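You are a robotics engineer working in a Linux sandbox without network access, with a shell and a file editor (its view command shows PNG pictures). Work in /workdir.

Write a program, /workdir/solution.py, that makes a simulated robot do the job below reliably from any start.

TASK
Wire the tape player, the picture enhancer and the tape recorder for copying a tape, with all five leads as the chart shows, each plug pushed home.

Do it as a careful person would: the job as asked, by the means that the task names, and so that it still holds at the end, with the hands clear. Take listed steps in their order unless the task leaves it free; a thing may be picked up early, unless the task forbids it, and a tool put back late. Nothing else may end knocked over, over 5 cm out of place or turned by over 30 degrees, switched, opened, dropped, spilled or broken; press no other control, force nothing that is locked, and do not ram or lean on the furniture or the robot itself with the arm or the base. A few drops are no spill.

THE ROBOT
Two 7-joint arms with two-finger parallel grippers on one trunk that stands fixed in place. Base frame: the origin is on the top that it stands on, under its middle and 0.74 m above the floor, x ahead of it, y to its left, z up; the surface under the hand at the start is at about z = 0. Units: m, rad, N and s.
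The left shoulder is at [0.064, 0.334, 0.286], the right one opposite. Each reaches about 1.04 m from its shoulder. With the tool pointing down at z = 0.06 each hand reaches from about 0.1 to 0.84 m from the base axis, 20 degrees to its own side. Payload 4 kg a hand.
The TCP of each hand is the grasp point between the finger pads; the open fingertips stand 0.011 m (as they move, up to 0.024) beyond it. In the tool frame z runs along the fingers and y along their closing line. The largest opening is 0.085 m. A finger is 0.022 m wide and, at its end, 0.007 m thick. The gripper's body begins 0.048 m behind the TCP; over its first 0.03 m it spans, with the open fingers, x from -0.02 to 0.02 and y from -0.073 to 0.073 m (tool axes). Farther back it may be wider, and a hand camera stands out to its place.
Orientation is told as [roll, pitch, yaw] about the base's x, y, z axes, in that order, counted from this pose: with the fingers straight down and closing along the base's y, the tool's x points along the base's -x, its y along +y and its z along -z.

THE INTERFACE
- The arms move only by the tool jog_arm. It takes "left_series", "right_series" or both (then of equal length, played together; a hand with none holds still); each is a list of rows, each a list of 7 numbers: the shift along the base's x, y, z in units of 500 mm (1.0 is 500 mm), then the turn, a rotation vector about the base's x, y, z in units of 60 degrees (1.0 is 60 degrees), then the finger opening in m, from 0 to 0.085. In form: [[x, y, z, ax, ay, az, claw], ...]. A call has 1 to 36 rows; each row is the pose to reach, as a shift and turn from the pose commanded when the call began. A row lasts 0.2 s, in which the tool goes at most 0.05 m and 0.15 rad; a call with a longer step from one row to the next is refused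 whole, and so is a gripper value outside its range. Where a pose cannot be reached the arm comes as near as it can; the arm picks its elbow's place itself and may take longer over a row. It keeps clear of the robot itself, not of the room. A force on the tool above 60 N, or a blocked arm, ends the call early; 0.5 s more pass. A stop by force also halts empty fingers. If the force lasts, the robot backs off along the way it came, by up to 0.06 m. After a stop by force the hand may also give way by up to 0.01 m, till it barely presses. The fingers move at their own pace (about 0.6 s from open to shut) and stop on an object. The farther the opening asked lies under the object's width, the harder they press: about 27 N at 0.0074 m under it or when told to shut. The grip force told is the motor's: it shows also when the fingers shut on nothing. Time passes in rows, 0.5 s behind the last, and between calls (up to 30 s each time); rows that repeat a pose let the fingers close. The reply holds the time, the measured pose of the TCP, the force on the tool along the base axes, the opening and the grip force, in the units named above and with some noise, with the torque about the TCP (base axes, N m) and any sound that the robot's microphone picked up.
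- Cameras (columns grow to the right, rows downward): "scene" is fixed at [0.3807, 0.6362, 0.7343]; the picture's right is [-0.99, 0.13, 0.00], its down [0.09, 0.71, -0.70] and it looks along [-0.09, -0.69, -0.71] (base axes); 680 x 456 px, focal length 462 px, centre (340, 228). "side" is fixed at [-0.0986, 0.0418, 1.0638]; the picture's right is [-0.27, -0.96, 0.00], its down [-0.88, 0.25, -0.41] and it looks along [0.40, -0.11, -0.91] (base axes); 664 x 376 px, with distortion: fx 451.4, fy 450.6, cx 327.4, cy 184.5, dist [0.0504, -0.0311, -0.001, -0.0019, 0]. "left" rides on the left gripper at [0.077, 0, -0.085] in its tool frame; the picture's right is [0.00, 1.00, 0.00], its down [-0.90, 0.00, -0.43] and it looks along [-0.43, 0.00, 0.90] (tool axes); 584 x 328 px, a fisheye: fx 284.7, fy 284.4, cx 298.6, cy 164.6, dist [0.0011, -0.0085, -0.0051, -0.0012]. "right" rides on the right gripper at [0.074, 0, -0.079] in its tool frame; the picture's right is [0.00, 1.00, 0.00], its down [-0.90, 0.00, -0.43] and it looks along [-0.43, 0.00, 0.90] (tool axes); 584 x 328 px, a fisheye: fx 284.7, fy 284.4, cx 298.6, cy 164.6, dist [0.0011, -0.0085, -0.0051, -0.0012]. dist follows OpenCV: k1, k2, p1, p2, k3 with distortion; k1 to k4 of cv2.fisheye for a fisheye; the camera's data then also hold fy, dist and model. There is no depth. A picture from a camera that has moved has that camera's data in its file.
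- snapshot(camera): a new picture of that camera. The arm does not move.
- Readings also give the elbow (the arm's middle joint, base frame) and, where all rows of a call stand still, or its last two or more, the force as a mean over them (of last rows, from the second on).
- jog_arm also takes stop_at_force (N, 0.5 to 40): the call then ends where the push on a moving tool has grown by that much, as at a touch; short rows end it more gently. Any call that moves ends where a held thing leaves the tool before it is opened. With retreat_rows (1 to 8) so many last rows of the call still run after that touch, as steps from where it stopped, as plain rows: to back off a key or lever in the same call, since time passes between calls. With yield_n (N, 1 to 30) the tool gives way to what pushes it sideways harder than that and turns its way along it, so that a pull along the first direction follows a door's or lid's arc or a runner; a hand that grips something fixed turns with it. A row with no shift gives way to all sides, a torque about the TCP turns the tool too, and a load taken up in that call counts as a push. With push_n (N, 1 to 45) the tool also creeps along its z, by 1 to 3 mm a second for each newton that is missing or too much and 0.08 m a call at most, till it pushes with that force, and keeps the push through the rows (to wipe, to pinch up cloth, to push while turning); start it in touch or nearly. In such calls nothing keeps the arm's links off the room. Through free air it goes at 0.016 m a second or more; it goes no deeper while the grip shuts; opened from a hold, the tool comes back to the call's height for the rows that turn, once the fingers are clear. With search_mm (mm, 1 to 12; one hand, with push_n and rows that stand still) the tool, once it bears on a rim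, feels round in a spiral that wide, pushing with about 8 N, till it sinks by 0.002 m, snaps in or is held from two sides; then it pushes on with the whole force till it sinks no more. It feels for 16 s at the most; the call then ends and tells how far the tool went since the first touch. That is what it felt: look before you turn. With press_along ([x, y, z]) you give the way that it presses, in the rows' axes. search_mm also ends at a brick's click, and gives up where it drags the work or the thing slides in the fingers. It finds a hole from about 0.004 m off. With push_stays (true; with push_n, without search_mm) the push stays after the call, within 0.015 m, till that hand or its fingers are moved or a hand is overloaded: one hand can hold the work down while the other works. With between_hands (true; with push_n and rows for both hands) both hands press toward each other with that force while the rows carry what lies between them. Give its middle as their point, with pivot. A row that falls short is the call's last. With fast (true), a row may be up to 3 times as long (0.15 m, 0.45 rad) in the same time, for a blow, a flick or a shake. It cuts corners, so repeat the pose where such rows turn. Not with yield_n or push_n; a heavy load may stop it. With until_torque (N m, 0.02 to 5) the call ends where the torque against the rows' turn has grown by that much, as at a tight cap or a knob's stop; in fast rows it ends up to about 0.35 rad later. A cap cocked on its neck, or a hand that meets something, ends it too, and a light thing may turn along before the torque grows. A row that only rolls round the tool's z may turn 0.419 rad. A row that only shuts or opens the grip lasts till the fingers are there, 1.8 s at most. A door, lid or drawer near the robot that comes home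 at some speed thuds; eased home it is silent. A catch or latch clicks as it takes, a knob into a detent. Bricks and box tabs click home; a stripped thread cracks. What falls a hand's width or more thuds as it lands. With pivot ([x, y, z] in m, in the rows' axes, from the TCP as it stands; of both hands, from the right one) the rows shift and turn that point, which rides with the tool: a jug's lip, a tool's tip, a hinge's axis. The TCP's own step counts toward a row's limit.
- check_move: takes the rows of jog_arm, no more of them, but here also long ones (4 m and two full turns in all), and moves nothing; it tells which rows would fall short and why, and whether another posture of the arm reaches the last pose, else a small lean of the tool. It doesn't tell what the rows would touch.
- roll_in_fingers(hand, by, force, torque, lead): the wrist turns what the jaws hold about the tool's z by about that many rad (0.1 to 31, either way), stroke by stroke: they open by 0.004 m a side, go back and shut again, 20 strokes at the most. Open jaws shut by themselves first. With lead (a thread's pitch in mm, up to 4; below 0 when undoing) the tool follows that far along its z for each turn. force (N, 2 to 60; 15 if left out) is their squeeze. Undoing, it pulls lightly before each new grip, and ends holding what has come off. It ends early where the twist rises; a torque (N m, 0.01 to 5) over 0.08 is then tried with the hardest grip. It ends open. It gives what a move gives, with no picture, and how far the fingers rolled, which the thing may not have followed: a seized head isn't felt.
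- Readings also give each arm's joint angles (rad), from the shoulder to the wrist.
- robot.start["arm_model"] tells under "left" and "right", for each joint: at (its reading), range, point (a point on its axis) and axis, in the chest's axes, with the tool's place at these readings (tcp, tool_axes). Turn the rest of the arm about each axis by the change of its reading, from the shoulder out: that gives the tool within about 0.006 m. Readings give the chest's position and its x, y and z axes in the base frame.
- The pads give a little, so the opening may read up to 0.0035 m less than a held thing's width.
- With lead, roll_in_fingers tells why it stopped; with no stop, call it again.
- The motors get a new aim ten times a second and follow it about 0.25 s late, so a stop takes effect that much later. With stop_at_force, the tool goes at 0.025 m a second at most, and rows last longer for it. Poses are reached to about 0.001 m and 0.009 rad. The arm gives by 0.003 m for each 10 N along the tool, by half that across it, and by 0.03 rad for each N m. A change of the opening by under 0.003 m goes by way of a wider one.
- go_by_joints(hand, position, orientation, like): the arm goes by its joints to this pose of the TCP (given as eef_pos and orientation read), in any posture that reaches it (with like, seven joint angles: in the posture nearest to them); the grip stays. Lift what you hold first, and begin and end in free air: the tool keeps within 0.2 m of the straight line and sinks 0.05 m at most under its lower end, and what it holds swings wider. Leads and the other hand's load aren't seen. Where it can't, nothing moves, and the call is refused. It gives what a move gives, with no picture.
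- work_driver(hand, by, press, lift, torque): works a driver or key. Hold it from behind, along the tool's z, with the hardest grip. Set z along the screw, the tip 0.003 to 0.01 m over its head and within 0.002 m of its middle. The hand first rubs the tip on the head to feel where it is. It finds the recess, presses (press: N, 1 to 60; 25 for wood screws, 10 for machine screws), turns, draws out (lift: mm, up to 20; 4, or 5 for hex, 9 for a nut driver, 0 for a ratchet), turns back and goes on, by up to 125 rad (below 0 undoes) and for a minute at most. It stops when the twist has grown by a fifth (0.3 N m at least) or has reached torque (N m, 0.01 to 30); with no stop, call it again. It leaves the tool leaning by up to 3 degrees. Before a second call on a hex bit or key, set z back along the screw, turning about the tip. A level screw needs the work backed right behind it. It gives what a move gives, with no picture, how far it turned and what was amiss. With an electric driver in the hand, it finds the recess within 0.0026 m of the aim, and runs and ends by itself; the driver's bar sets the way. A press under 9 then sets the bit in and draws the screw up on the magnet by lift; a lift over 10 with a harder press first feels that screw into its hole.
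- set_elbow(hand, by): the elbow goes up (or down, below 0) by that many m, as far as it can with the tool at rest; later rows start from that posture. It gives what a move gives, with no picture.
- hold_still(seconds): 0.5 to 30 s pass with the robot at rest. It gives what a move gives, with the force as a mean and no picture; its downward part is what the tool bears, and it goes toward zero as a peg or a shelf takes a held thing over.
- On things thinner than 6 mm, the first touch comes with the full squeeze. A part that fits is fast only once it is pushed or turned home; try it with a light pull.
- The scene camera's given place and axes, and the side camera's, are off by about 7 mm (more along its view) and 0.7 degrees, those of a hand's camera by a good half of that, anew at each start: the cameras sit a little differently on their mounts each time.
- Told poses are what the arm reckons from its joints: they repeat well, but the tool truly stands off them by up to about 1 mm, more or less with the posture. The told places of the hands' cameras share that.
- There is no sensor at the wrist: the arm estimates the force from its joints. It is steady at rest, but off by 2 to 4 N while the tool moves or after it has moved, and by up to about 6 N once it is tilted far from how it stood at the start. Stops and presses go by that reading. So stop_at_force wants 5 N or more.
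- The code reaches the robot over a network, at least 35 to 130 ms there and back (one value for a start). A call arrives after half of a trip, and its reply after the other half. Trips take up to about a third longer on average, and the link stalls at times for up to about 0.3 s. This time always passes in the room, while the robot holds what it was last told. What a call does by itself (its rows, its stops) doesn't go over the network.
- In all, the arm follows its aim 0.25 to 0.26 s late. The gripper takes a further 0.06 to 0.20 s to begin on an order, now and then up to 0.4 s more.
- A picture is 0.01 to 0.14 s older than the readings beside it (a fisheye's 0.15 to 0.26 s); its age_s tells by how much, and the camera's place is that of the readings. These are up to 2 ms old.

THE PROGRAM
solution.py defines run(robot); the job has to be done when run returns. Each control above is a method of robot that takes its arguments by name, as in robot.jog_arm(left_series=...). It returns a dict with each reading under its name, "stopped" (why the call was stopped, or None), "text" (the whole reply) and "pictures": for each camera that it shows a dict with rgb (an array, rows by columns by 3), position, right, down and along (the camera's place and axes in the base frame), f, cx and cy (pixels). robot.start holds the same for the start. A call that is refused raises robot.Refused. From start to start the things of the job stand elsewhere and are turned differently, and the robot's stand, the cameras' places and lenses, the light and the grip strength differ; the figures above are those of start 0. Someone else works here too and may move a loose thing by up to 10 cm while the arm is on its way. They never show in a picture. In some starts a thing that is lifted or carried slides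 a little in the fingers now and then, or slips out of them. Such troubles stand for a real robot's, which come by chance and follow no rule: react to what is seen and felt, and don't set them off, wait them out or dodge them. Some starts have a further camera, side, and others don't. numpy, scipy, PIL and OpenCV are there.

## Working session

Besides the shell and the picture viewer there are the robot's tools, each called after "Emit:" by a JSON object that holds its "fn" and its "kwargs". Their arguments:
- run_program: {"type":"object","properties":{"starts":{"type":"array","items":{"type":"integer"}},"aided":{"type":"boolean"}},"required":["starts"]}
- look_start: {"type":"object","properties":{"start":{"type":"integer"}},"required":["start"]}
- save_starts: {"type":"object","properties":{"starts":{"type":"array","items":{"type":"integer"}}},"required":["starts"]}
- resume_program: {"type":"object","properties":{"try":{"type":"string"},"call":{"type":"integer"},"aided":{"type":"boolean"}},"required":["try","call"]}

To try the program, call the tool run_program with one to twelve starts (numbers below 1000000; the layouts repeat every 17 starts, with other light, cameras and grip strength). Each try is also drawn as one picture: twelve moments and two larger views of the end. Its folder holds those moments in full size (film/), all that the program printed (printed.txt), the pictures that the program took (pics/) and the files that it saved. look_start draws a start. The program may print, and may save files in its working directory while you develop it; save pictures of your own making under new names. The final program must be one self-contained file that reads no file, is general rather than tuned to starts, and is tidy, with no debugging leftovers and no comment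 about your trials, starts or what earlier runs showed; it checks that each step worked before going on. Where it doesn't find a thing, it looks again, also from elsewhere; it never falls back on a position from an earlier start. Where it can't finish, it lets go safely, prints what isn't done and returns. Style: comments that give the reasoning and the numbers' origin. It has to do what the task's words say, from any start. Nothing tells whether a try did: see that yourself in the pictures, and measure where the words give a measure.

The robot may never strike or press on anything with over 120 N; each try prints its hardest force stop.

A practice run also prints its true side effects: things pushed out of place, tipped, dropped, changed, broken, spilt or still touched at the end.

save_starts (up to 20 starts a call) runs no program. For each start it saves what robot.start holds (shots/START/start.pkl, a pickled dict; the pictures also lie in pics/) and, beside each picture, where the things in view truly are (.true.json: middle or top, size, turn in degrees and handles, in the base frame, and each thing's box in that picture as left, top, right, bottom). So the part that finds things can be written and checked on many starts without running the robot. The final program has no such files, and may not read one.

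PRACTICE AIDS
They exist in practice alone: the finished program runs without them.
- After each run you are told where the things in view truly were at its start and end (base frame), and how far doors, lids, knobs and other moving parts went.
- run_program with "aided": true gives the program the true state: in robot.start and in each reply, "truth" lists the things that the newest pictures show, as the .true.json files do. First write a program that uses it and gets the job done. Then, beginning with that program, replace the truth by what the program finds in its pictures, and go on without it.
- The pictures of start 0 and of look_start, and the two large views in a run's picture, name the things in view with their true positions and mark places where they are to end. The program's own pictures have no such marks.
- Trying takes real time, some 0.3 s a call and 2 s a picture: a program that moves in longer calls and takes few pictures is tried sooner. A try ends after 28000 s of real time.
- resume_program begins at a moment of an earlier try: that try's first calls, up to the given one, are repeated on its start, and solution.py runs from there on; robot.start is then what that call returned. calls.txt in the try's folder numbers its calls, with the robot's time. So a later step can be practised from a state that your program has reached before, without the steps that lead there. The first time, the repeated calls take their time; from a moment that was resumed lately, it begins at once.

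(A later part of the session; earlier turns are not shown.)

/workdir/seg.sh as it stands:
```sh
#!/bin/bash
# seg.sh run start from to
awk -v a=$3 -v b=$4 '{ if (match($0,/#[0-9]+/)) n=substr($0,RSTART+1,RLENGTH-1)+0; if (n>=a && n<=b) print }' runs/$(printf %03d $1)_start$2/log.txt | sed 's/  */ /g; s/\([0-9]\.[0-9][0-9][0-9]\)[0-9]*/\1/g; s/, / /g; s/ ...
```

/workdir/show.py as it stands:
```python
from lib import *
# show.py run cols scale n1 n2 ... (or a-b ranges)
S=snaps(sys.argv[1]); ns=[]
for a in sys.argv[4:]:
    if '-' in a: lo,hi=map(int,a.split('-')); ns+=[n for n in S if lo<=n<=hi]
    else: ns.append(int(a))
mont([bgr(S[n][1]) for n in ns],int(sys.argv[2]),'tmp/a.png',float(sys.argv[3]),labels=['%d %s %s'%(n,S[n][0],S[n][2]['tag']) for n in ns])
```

View /workdir/tmp/a.png

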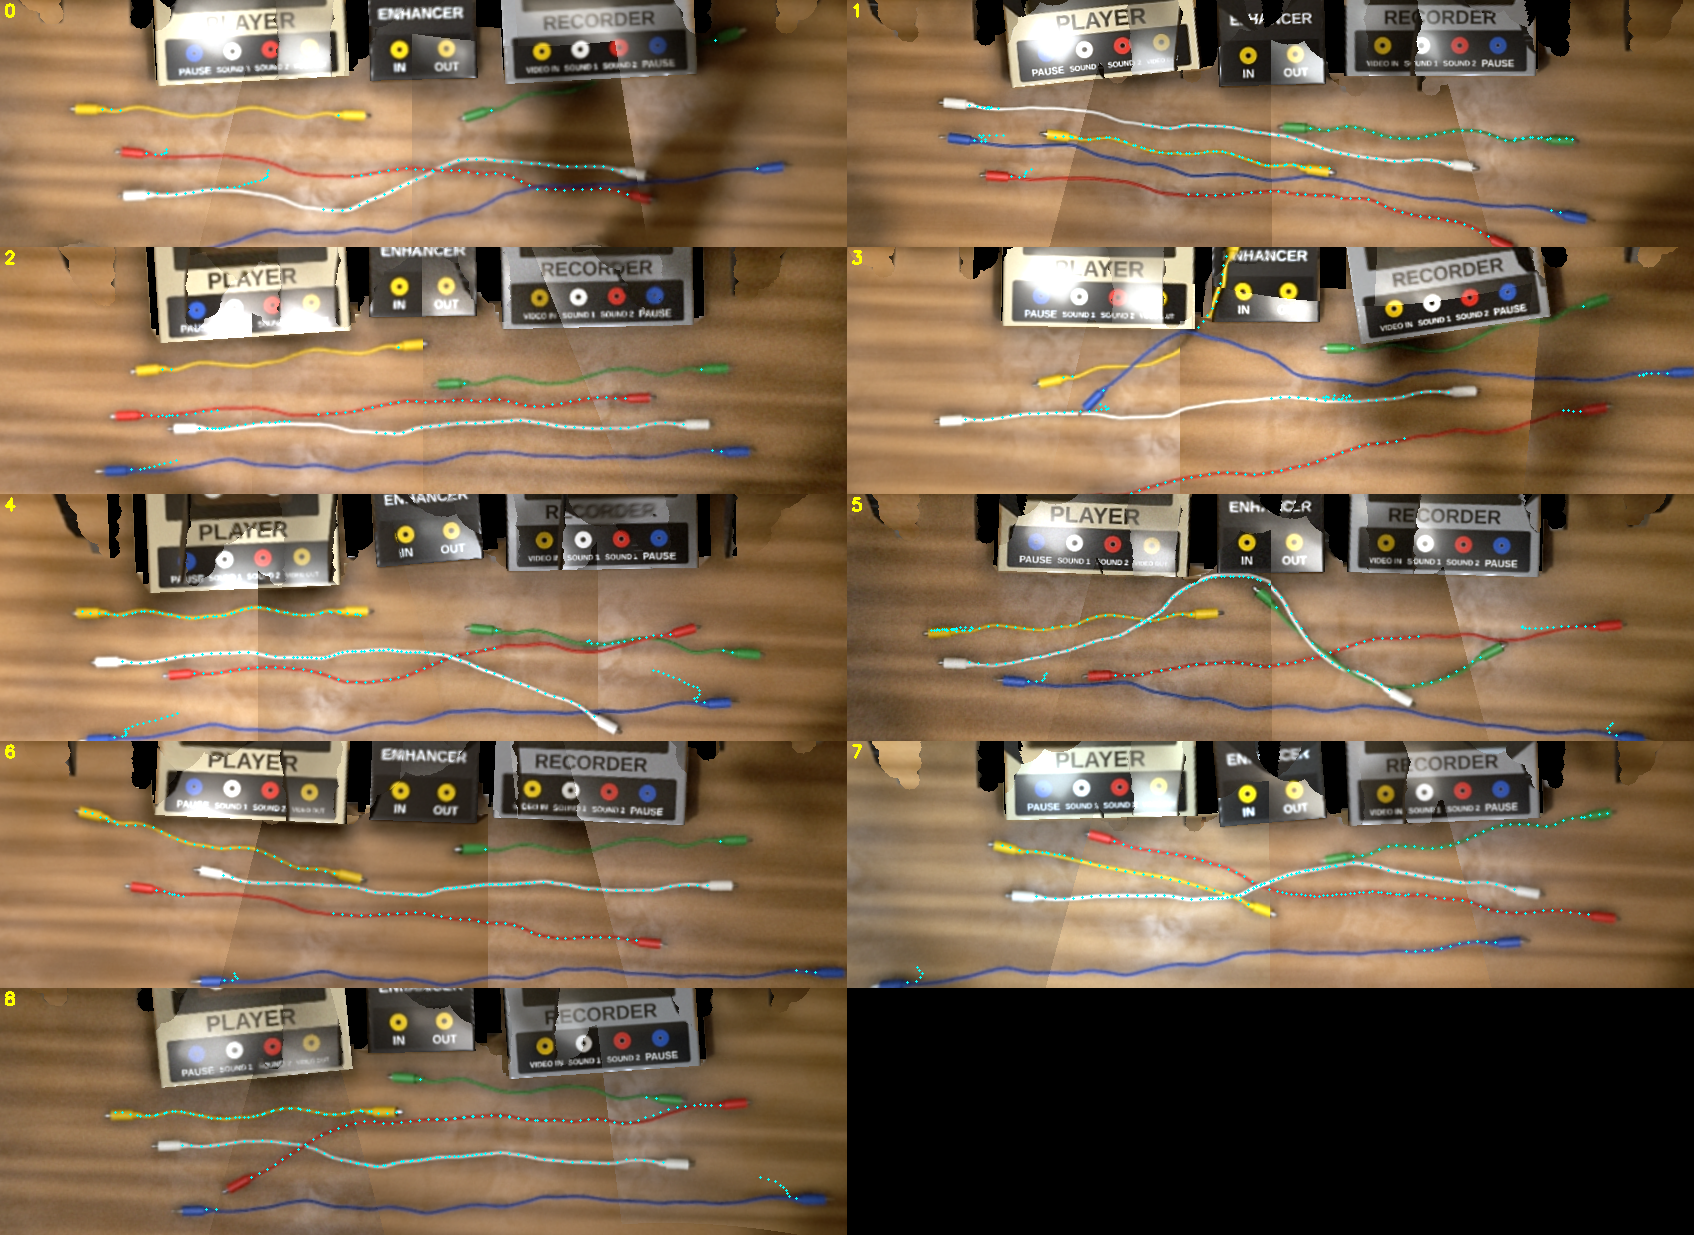

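View /workdir/tmp/b.png

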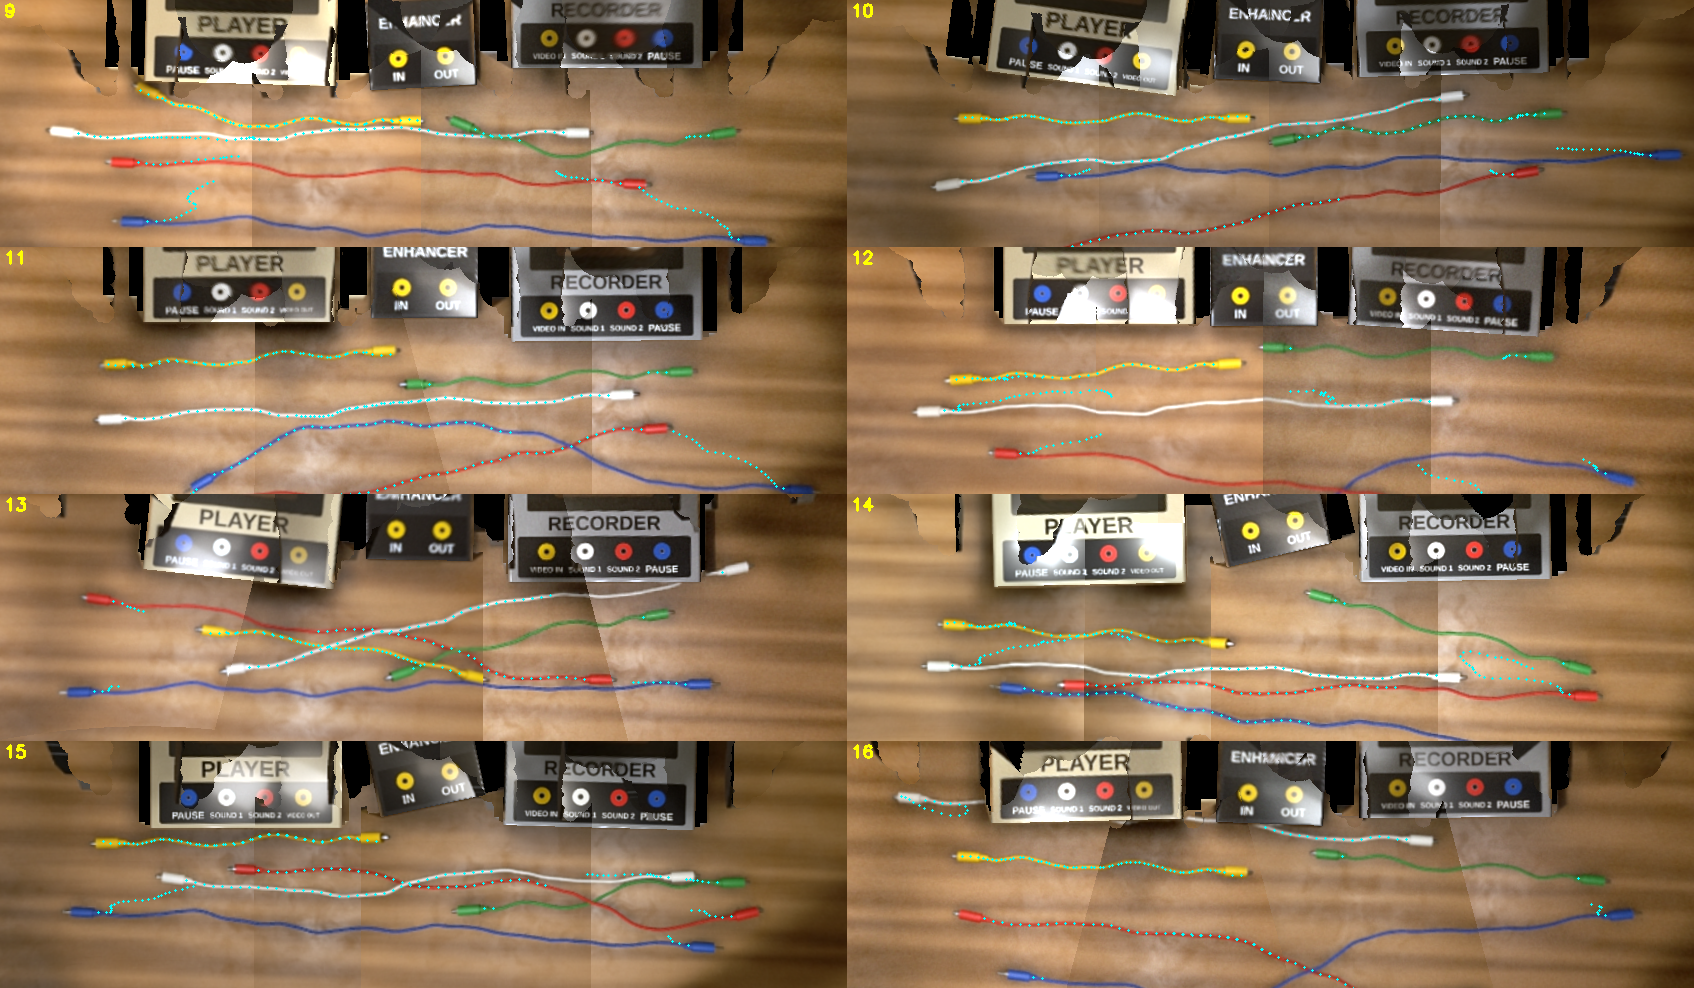

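```bash
cd /workdir && export OMP_NUM_THREADS=1 OPENBLAS_NUM_THREADS=1; python3 sm.py 33 73 85 34 0 16 50| cut -c1-220; grep -n -B7 -A4 "60 N" runs/033_start73/log.txt | cut -c1-330; cat tl.sh
```

```text
START 73
  #86 green e1 (366 -11 8) h102 t5 SHIFT r r0 l-25 k0 st7>(335 -21 9) s135 c0.4
  #177 red p1 (286 180 6) h94 t0 SEAT l r0 l50 k-12 s75 c3.8 !fingers, 3.6 mm apart
START 85
  #103 green r1 (373 -511 6) h-72 t0 SHIFT r r0 l0 k-25 st7>(262 -544 8) s-113 c1.5
  #194 white r1 (194 -390 6) h-97 t0 SHIFT r r0 l50 k0 st62>(243 -183 8) s-67 c2.0
  #213 white r2 (245 -237 8) h-119 t3 SHIFT l r0 l25 k0 st7>(231 -162 9) s-90 c0.5
  #236 white r3 (232 -160 6) h-125 t0 SEAT r r0 l42 k24 s-75 c2.4 !arm has no room for that mov
  #265 white r4 (233 -164 17) h-141 t-19 SHIFT r r30 l25 k0 st19>(235 -158 11) s-113 c0.1 POP
  #300 yellow p2 (431 66 82) h129 t0 g4 SHIFT r r0 l-25 k0 st7>(224 57 8) s135 c0.6
  #425 red r1 (157 -388 6) h-98 t0 SHIFT r r0 l-50 k25 st7>(224 -340 8) s-90 c2.0
START 34
  #59 yellow p1 (280 323 6) h88 t0 SEAT l r0 l42 k0 s60 c1.6 !right arm did not get there 
  #123 green r1 (374 -509 6) h-70 t0 g3 SHIFT r r0 l0 k-25 st7>(471 -623 8) s-67 c1.8 !lead is caught. !robot refused: it found no w
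  #171 green r2 (366 -514 6) h-79 t0 !no way to take green plug wh
  #179 green r3 (367 -514 6) h-78 t0 SHIFT r r0 l0 k-25 st13>(273 -568 8) s-113 c1.2
  #198 green r4 (272 -569 6) h-112 t0 SHIFT r r0 l25 k0 st7>(240 -533 8) s-135 c0.7
  #234 green e1 (290 -244 6) h99 t0 SHIFT l r0 l-25 k0 st7>(246 -132 8) s135 c0.3
  #309 white r1 (196 -388 6) h-98 t0 SHIFT l r0 l50 k0 st50>(236 -270 8) s-90 c1.8
  #379 red r1 (159 -386 6) h-98 t0 SHIFT l r0 l50 k-25 st50>(240 -379 8) s-113 c6.0
START 0
  #106 green r1 (372 -511 6) h-71 t0 SHIFT r r0 l0 k0 st7>(264 -544 8) s-90 c0.8
  #143 green e1 (229 -202 6) h135 t0 SEAT l r0 l22 k0 s180 c1.7 !no clear way for left arm.
  #195 white r1 (194 -390 6) h-98 t0 SHIFT l r0 l50 k0 st50>(249 -383 8) s-113 c1.5
  #260 red r1 (157 -388 6) h-98 t0 SHIFT l r0 l25 k0 st122>(266 -300 8) s-113 c4.2
  #305 blue p1 (85 138 6) h124 t0 SHIFT r r0 l0 k0 st13>(220 124 8) s90 c0.9
START 16
  #171 white r1 (388 -207 6) h-95 t0 !no way to take white plug wh
  #177 white r2 SHIFT l r0 l50 k0 st62>(338 116 32) s-145 c3.3 !fingers, 0.0 mm apart FOLLOW
  #224 white r3 (389 -208 6) h-94 t0 SHIFT r r0 l25 k0 st98>(335 -137 8) s-90 c2.7
  #242 white r4 (292 -225 9) h-165 t9 SHIFT l r0 l25 k0 st13>(318 -211 9) s-90 c0.4
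START 50
  #172 white r1 (389 -208 6) h-94 t0 !no way to take white plug wh
  #180 white r2 SHIFT r r0 l25 k0 st50>(304 158 100) s-157 c3.4 !fingers, 0.0 mm apart FOLLOW
  #217 white r3 (390 -208 6) h-94 t0 SHIFT r r0 l0 k0 st110>(336 -98 8) s-90 c2.1 !fingers, 0.0 mm apart
  #234 white r4 (387 -220 6) h-90 t0 SHIFT l r0 l-50 k-25 st134>(339 40 8) s-113 c3.6
183- SEAT left roll 0 lean 50 skew -12 rev 0 st 0.019 side 75 to [0.452 0.183 0.094] cost 3.77
184-       #185 404.1 get_ready jog right [0.3512, -0.3283, 0.7195] F [-0.3, 1.3, 0.6] gap 0.0236
185-       #186 406.4 get_ready go_ left [0.2745, 0.1901, 0.2371] F [0.5, -0.2, -0.2] gap 0.0236
186-       #187 413.4 get_ready go_ left [0.2848, 0.1643, 0.2992] F [1.7, 0.5, -0.1] gap 0.0236
187-       #188 415.0 get_ready go_ left [0.2845, 0.1644, 0.1789] F [1.2, -1.3, 0.0] gap 0.0236
188-       #189 417.3 take jog left [0.2861, 0.1634, 0.0495] F [1.2, 1.0, 0.5] gap 0.0276
189-       #191 419.5 take jog left [0.285, 0.1642, 0.0262] F [1.9, -0.1, 8.1] gap 0.0279
190:    #192 420.6 take jog left [0.2847, 0.1644, 0.0275] F [4.28, 4.05, 8.18] gap 0.0036 stopped in row 1 (left hand): the force on the tool passed its limit at 60 N (the readings are from after the stop); the commanded pose is now the measured one
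191-       #193 421.8 lay_back jog left [0.2832, 0.1643, 0.027] F [0.87, 1.67, 3.33] gap 0.0279
192-       #194 423.9 lay_back jog left [0.2837, 0.1636, 0.1766] F [2.0, -1.1, -1.0] gap 0.0279
193-Setback: the fingers, 3.6 mm apart, do not hold the lead as they should.
194-== #194 t424 red ('player', 'SOUND 2') 2
#!/bin/bash
R=$(printf %03d $1)
cat runs/${R}_*/log.txt | grep '^Setback' | sed 's/[0-9]\+\.[0-9] mm/N mm/; s/left\|right/H/g; s/yellow\|green\|white\|red\|blue/C/; s/row [0-9]*/row/' | cut -c1-150 | sort | uniq -c | sort -rn
echo pops:; cat runs/${R}_*/log.txt | grep 'heard:.*pop' | awk '{print $3}' | sort | uniq -c | tr '\n' ' '
```

```bash
cd /workdir && export OMP_NUM_THREADS=1 OPENBLAS_NUM_THREADS=1; ./seg.sh 33 85 243 287 | cut -c1-200; python3 show.py 33.85 3 1.0 225-290
```

```text
 #243 close_views go_ right [0.094 -0.129 0.207] F [-2.6 0.1 3.0] gap 0.024
 #244 close_views go_ right [0.094 -0.130 0.087] F [-2.9 0.4 0.8] gap 0.024
 #245 close_views right [0.094 -0.130 0.087] F [-1.39 1.2 1.93] gap 0.024
 guess #246 white [ 0.230 -0.158 0.010] head -130 match 0.80
 #247 close_views right [0.124 -0.113 0.197] F [-2.2 -2.6 0.3] gap 0.024
 #248 close_views right [0.189 -0.127 0.105] F [-1.5 -0.3 0.8] gap 0.024
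 #249 close_views right [0.188 -0.127 0.105] F [-1.98 -0.81 0.49] gap 0.024
 #251 close_views right [0.168 -0.016 0.149] F [0.3 -0.7 1.3] gap 0.024
 #252 close_views right [0.168 -0.016 0.149] F [-0.95 -0.12 1.15] gap 0.024
 PLUG #253 [ 0.232 -0.159 0.006] head -125 tilt 0 match 0.74 err [-1.9 -0.7 -0.5] yaw -35.0 tilt 90
 SEAT right roll 0 lean 42 skew 24 rev 0 st 0.019 side -75 to [ 0.383 -0.339 0.094] cost 2.36
 #254 get_ready right [0.214 -0.076 0.244] F [-3.4 0.5 0.1] gap 0.024
 #255 get_ready right [0.237 -0.145 0.220] F [-0.4 -0.4 -0.2] gap 0.024
 #256 get_ready go_ right [0.237 -0.145 0.220] F [-1.0 -1.6 0.8] gap 0.024
 #257 take right [0.236 -0.147 0.050] F [-0.9 -0.7 0.2] gap 0.032
 #259 take right [0.238 -0.145 0.025] F [1.0 -0.7 1.1] gap 0.032
 #260 take right [0.237 -0.145 0.026] F [-0.6 -1.21 2.17] gap 0.012
 #261 carry_out right [0.237 -0.145 0.208] F [-2.6 -2.3 2.3] gap 0.012
 #262 lay_back right [0.237 -0.146 0.05] F [-0.2 0.1 -0.3] gap 0.012
 #263 lay_back right [0.237 -0.146 0.026] F [-3.4 -1.0 1.6] gap 0.012
 #264 lay_back right [0.237 -0.146 0.026] F [-2.65 -1.42 -0.28] gap 0.031
 #265 lay_back right [0.237 -0.145 0.215] F [-2.5 0.3 -0.8] gap 0.031
Setback: the arm has no room for that move.
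== #265 t676 white ('recorder' 'SOUND 1') 4
 guess #265 white [ 0.232 -0.159 0.009 ] head -125 match 0.80
 #266 close_views right [0.179 -0.107 0.092] F [-1.7 -1.0 0.3] gap 0.031
 #267 close_views right [0.179 -0.107 0.092] F [-1.82 -0.43 0.84] gap 0.031
 #269 close_views right [0.146 -0.029 0.149] F [-4.3 -0.9 2.4] gap 0.031
 #270 close_views right [0.146 -0.03 0.150] F [-0.61 -0.95 0.36] gap 0.031
 PLUG #271 [ 0.232 -0.163 0.016] head -141 tilt -19 match 0.51 err [-0.4 2.1 4.7] yaw -143.0 tilt 63
 SHIFT right roll 30 lean 25 skew 0 rev 1 st 0.019 side -113 to [ 0.235 -0.158 0.011] cost 0.08
 #272 get_ready right [0.220 -0.146 0.185] F [-0.4 -1.2 1.8] gap 0.031
 #273 take right [0.221 -0.146 0.055] F [-0.4 -0.8 -0.3] gap 0.022
 #275 take right [0.234 -0.151 0.035] F [-1.4 -1.1 1.8] gap 0.022
 #276 take right [0.234 -0.151 0.034] F [-2.02 -0.47 1.84] gap 0.012
 #277 carry_out right [0.234 -0.152 0.060] F [-2.3 -1.2 -0.1] gap 0.012
 #278 carry_out right [0.238 -0.151 0.047] F [-1.1 -1.9 2.4] gap 0.012
 #279 carry_out right [0.238 -0.150 0.028] F [1.1 0.6 5.2] gap 0.012
 #280 carry_out right [0.238 -0.150 0.028] F [-0.98 -0.89 2.46] gap 0.023
 #281 carry_out right [0.250 -0.118 0.228] F [-2.1 -0.9 1.1] gap 0.023 heard: pop
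 REVIEW #281 enhancer
 #282 review right [0.237 -0.114 0.274] F [-1.9 -0.1 0.4] gap 0.023
 #283 review right [0.237 -0.114 0.273] F [-1.48 -1.16 1.56] gap 0.023
 #285 review right [0.281 -0.038 0.279] F [-2.7 -0.6 -0.1] gap 0.023
 #286 review right [0.281 -0.038 0.279] F [-1.88 -1.73 0.62] gap 0.023
```

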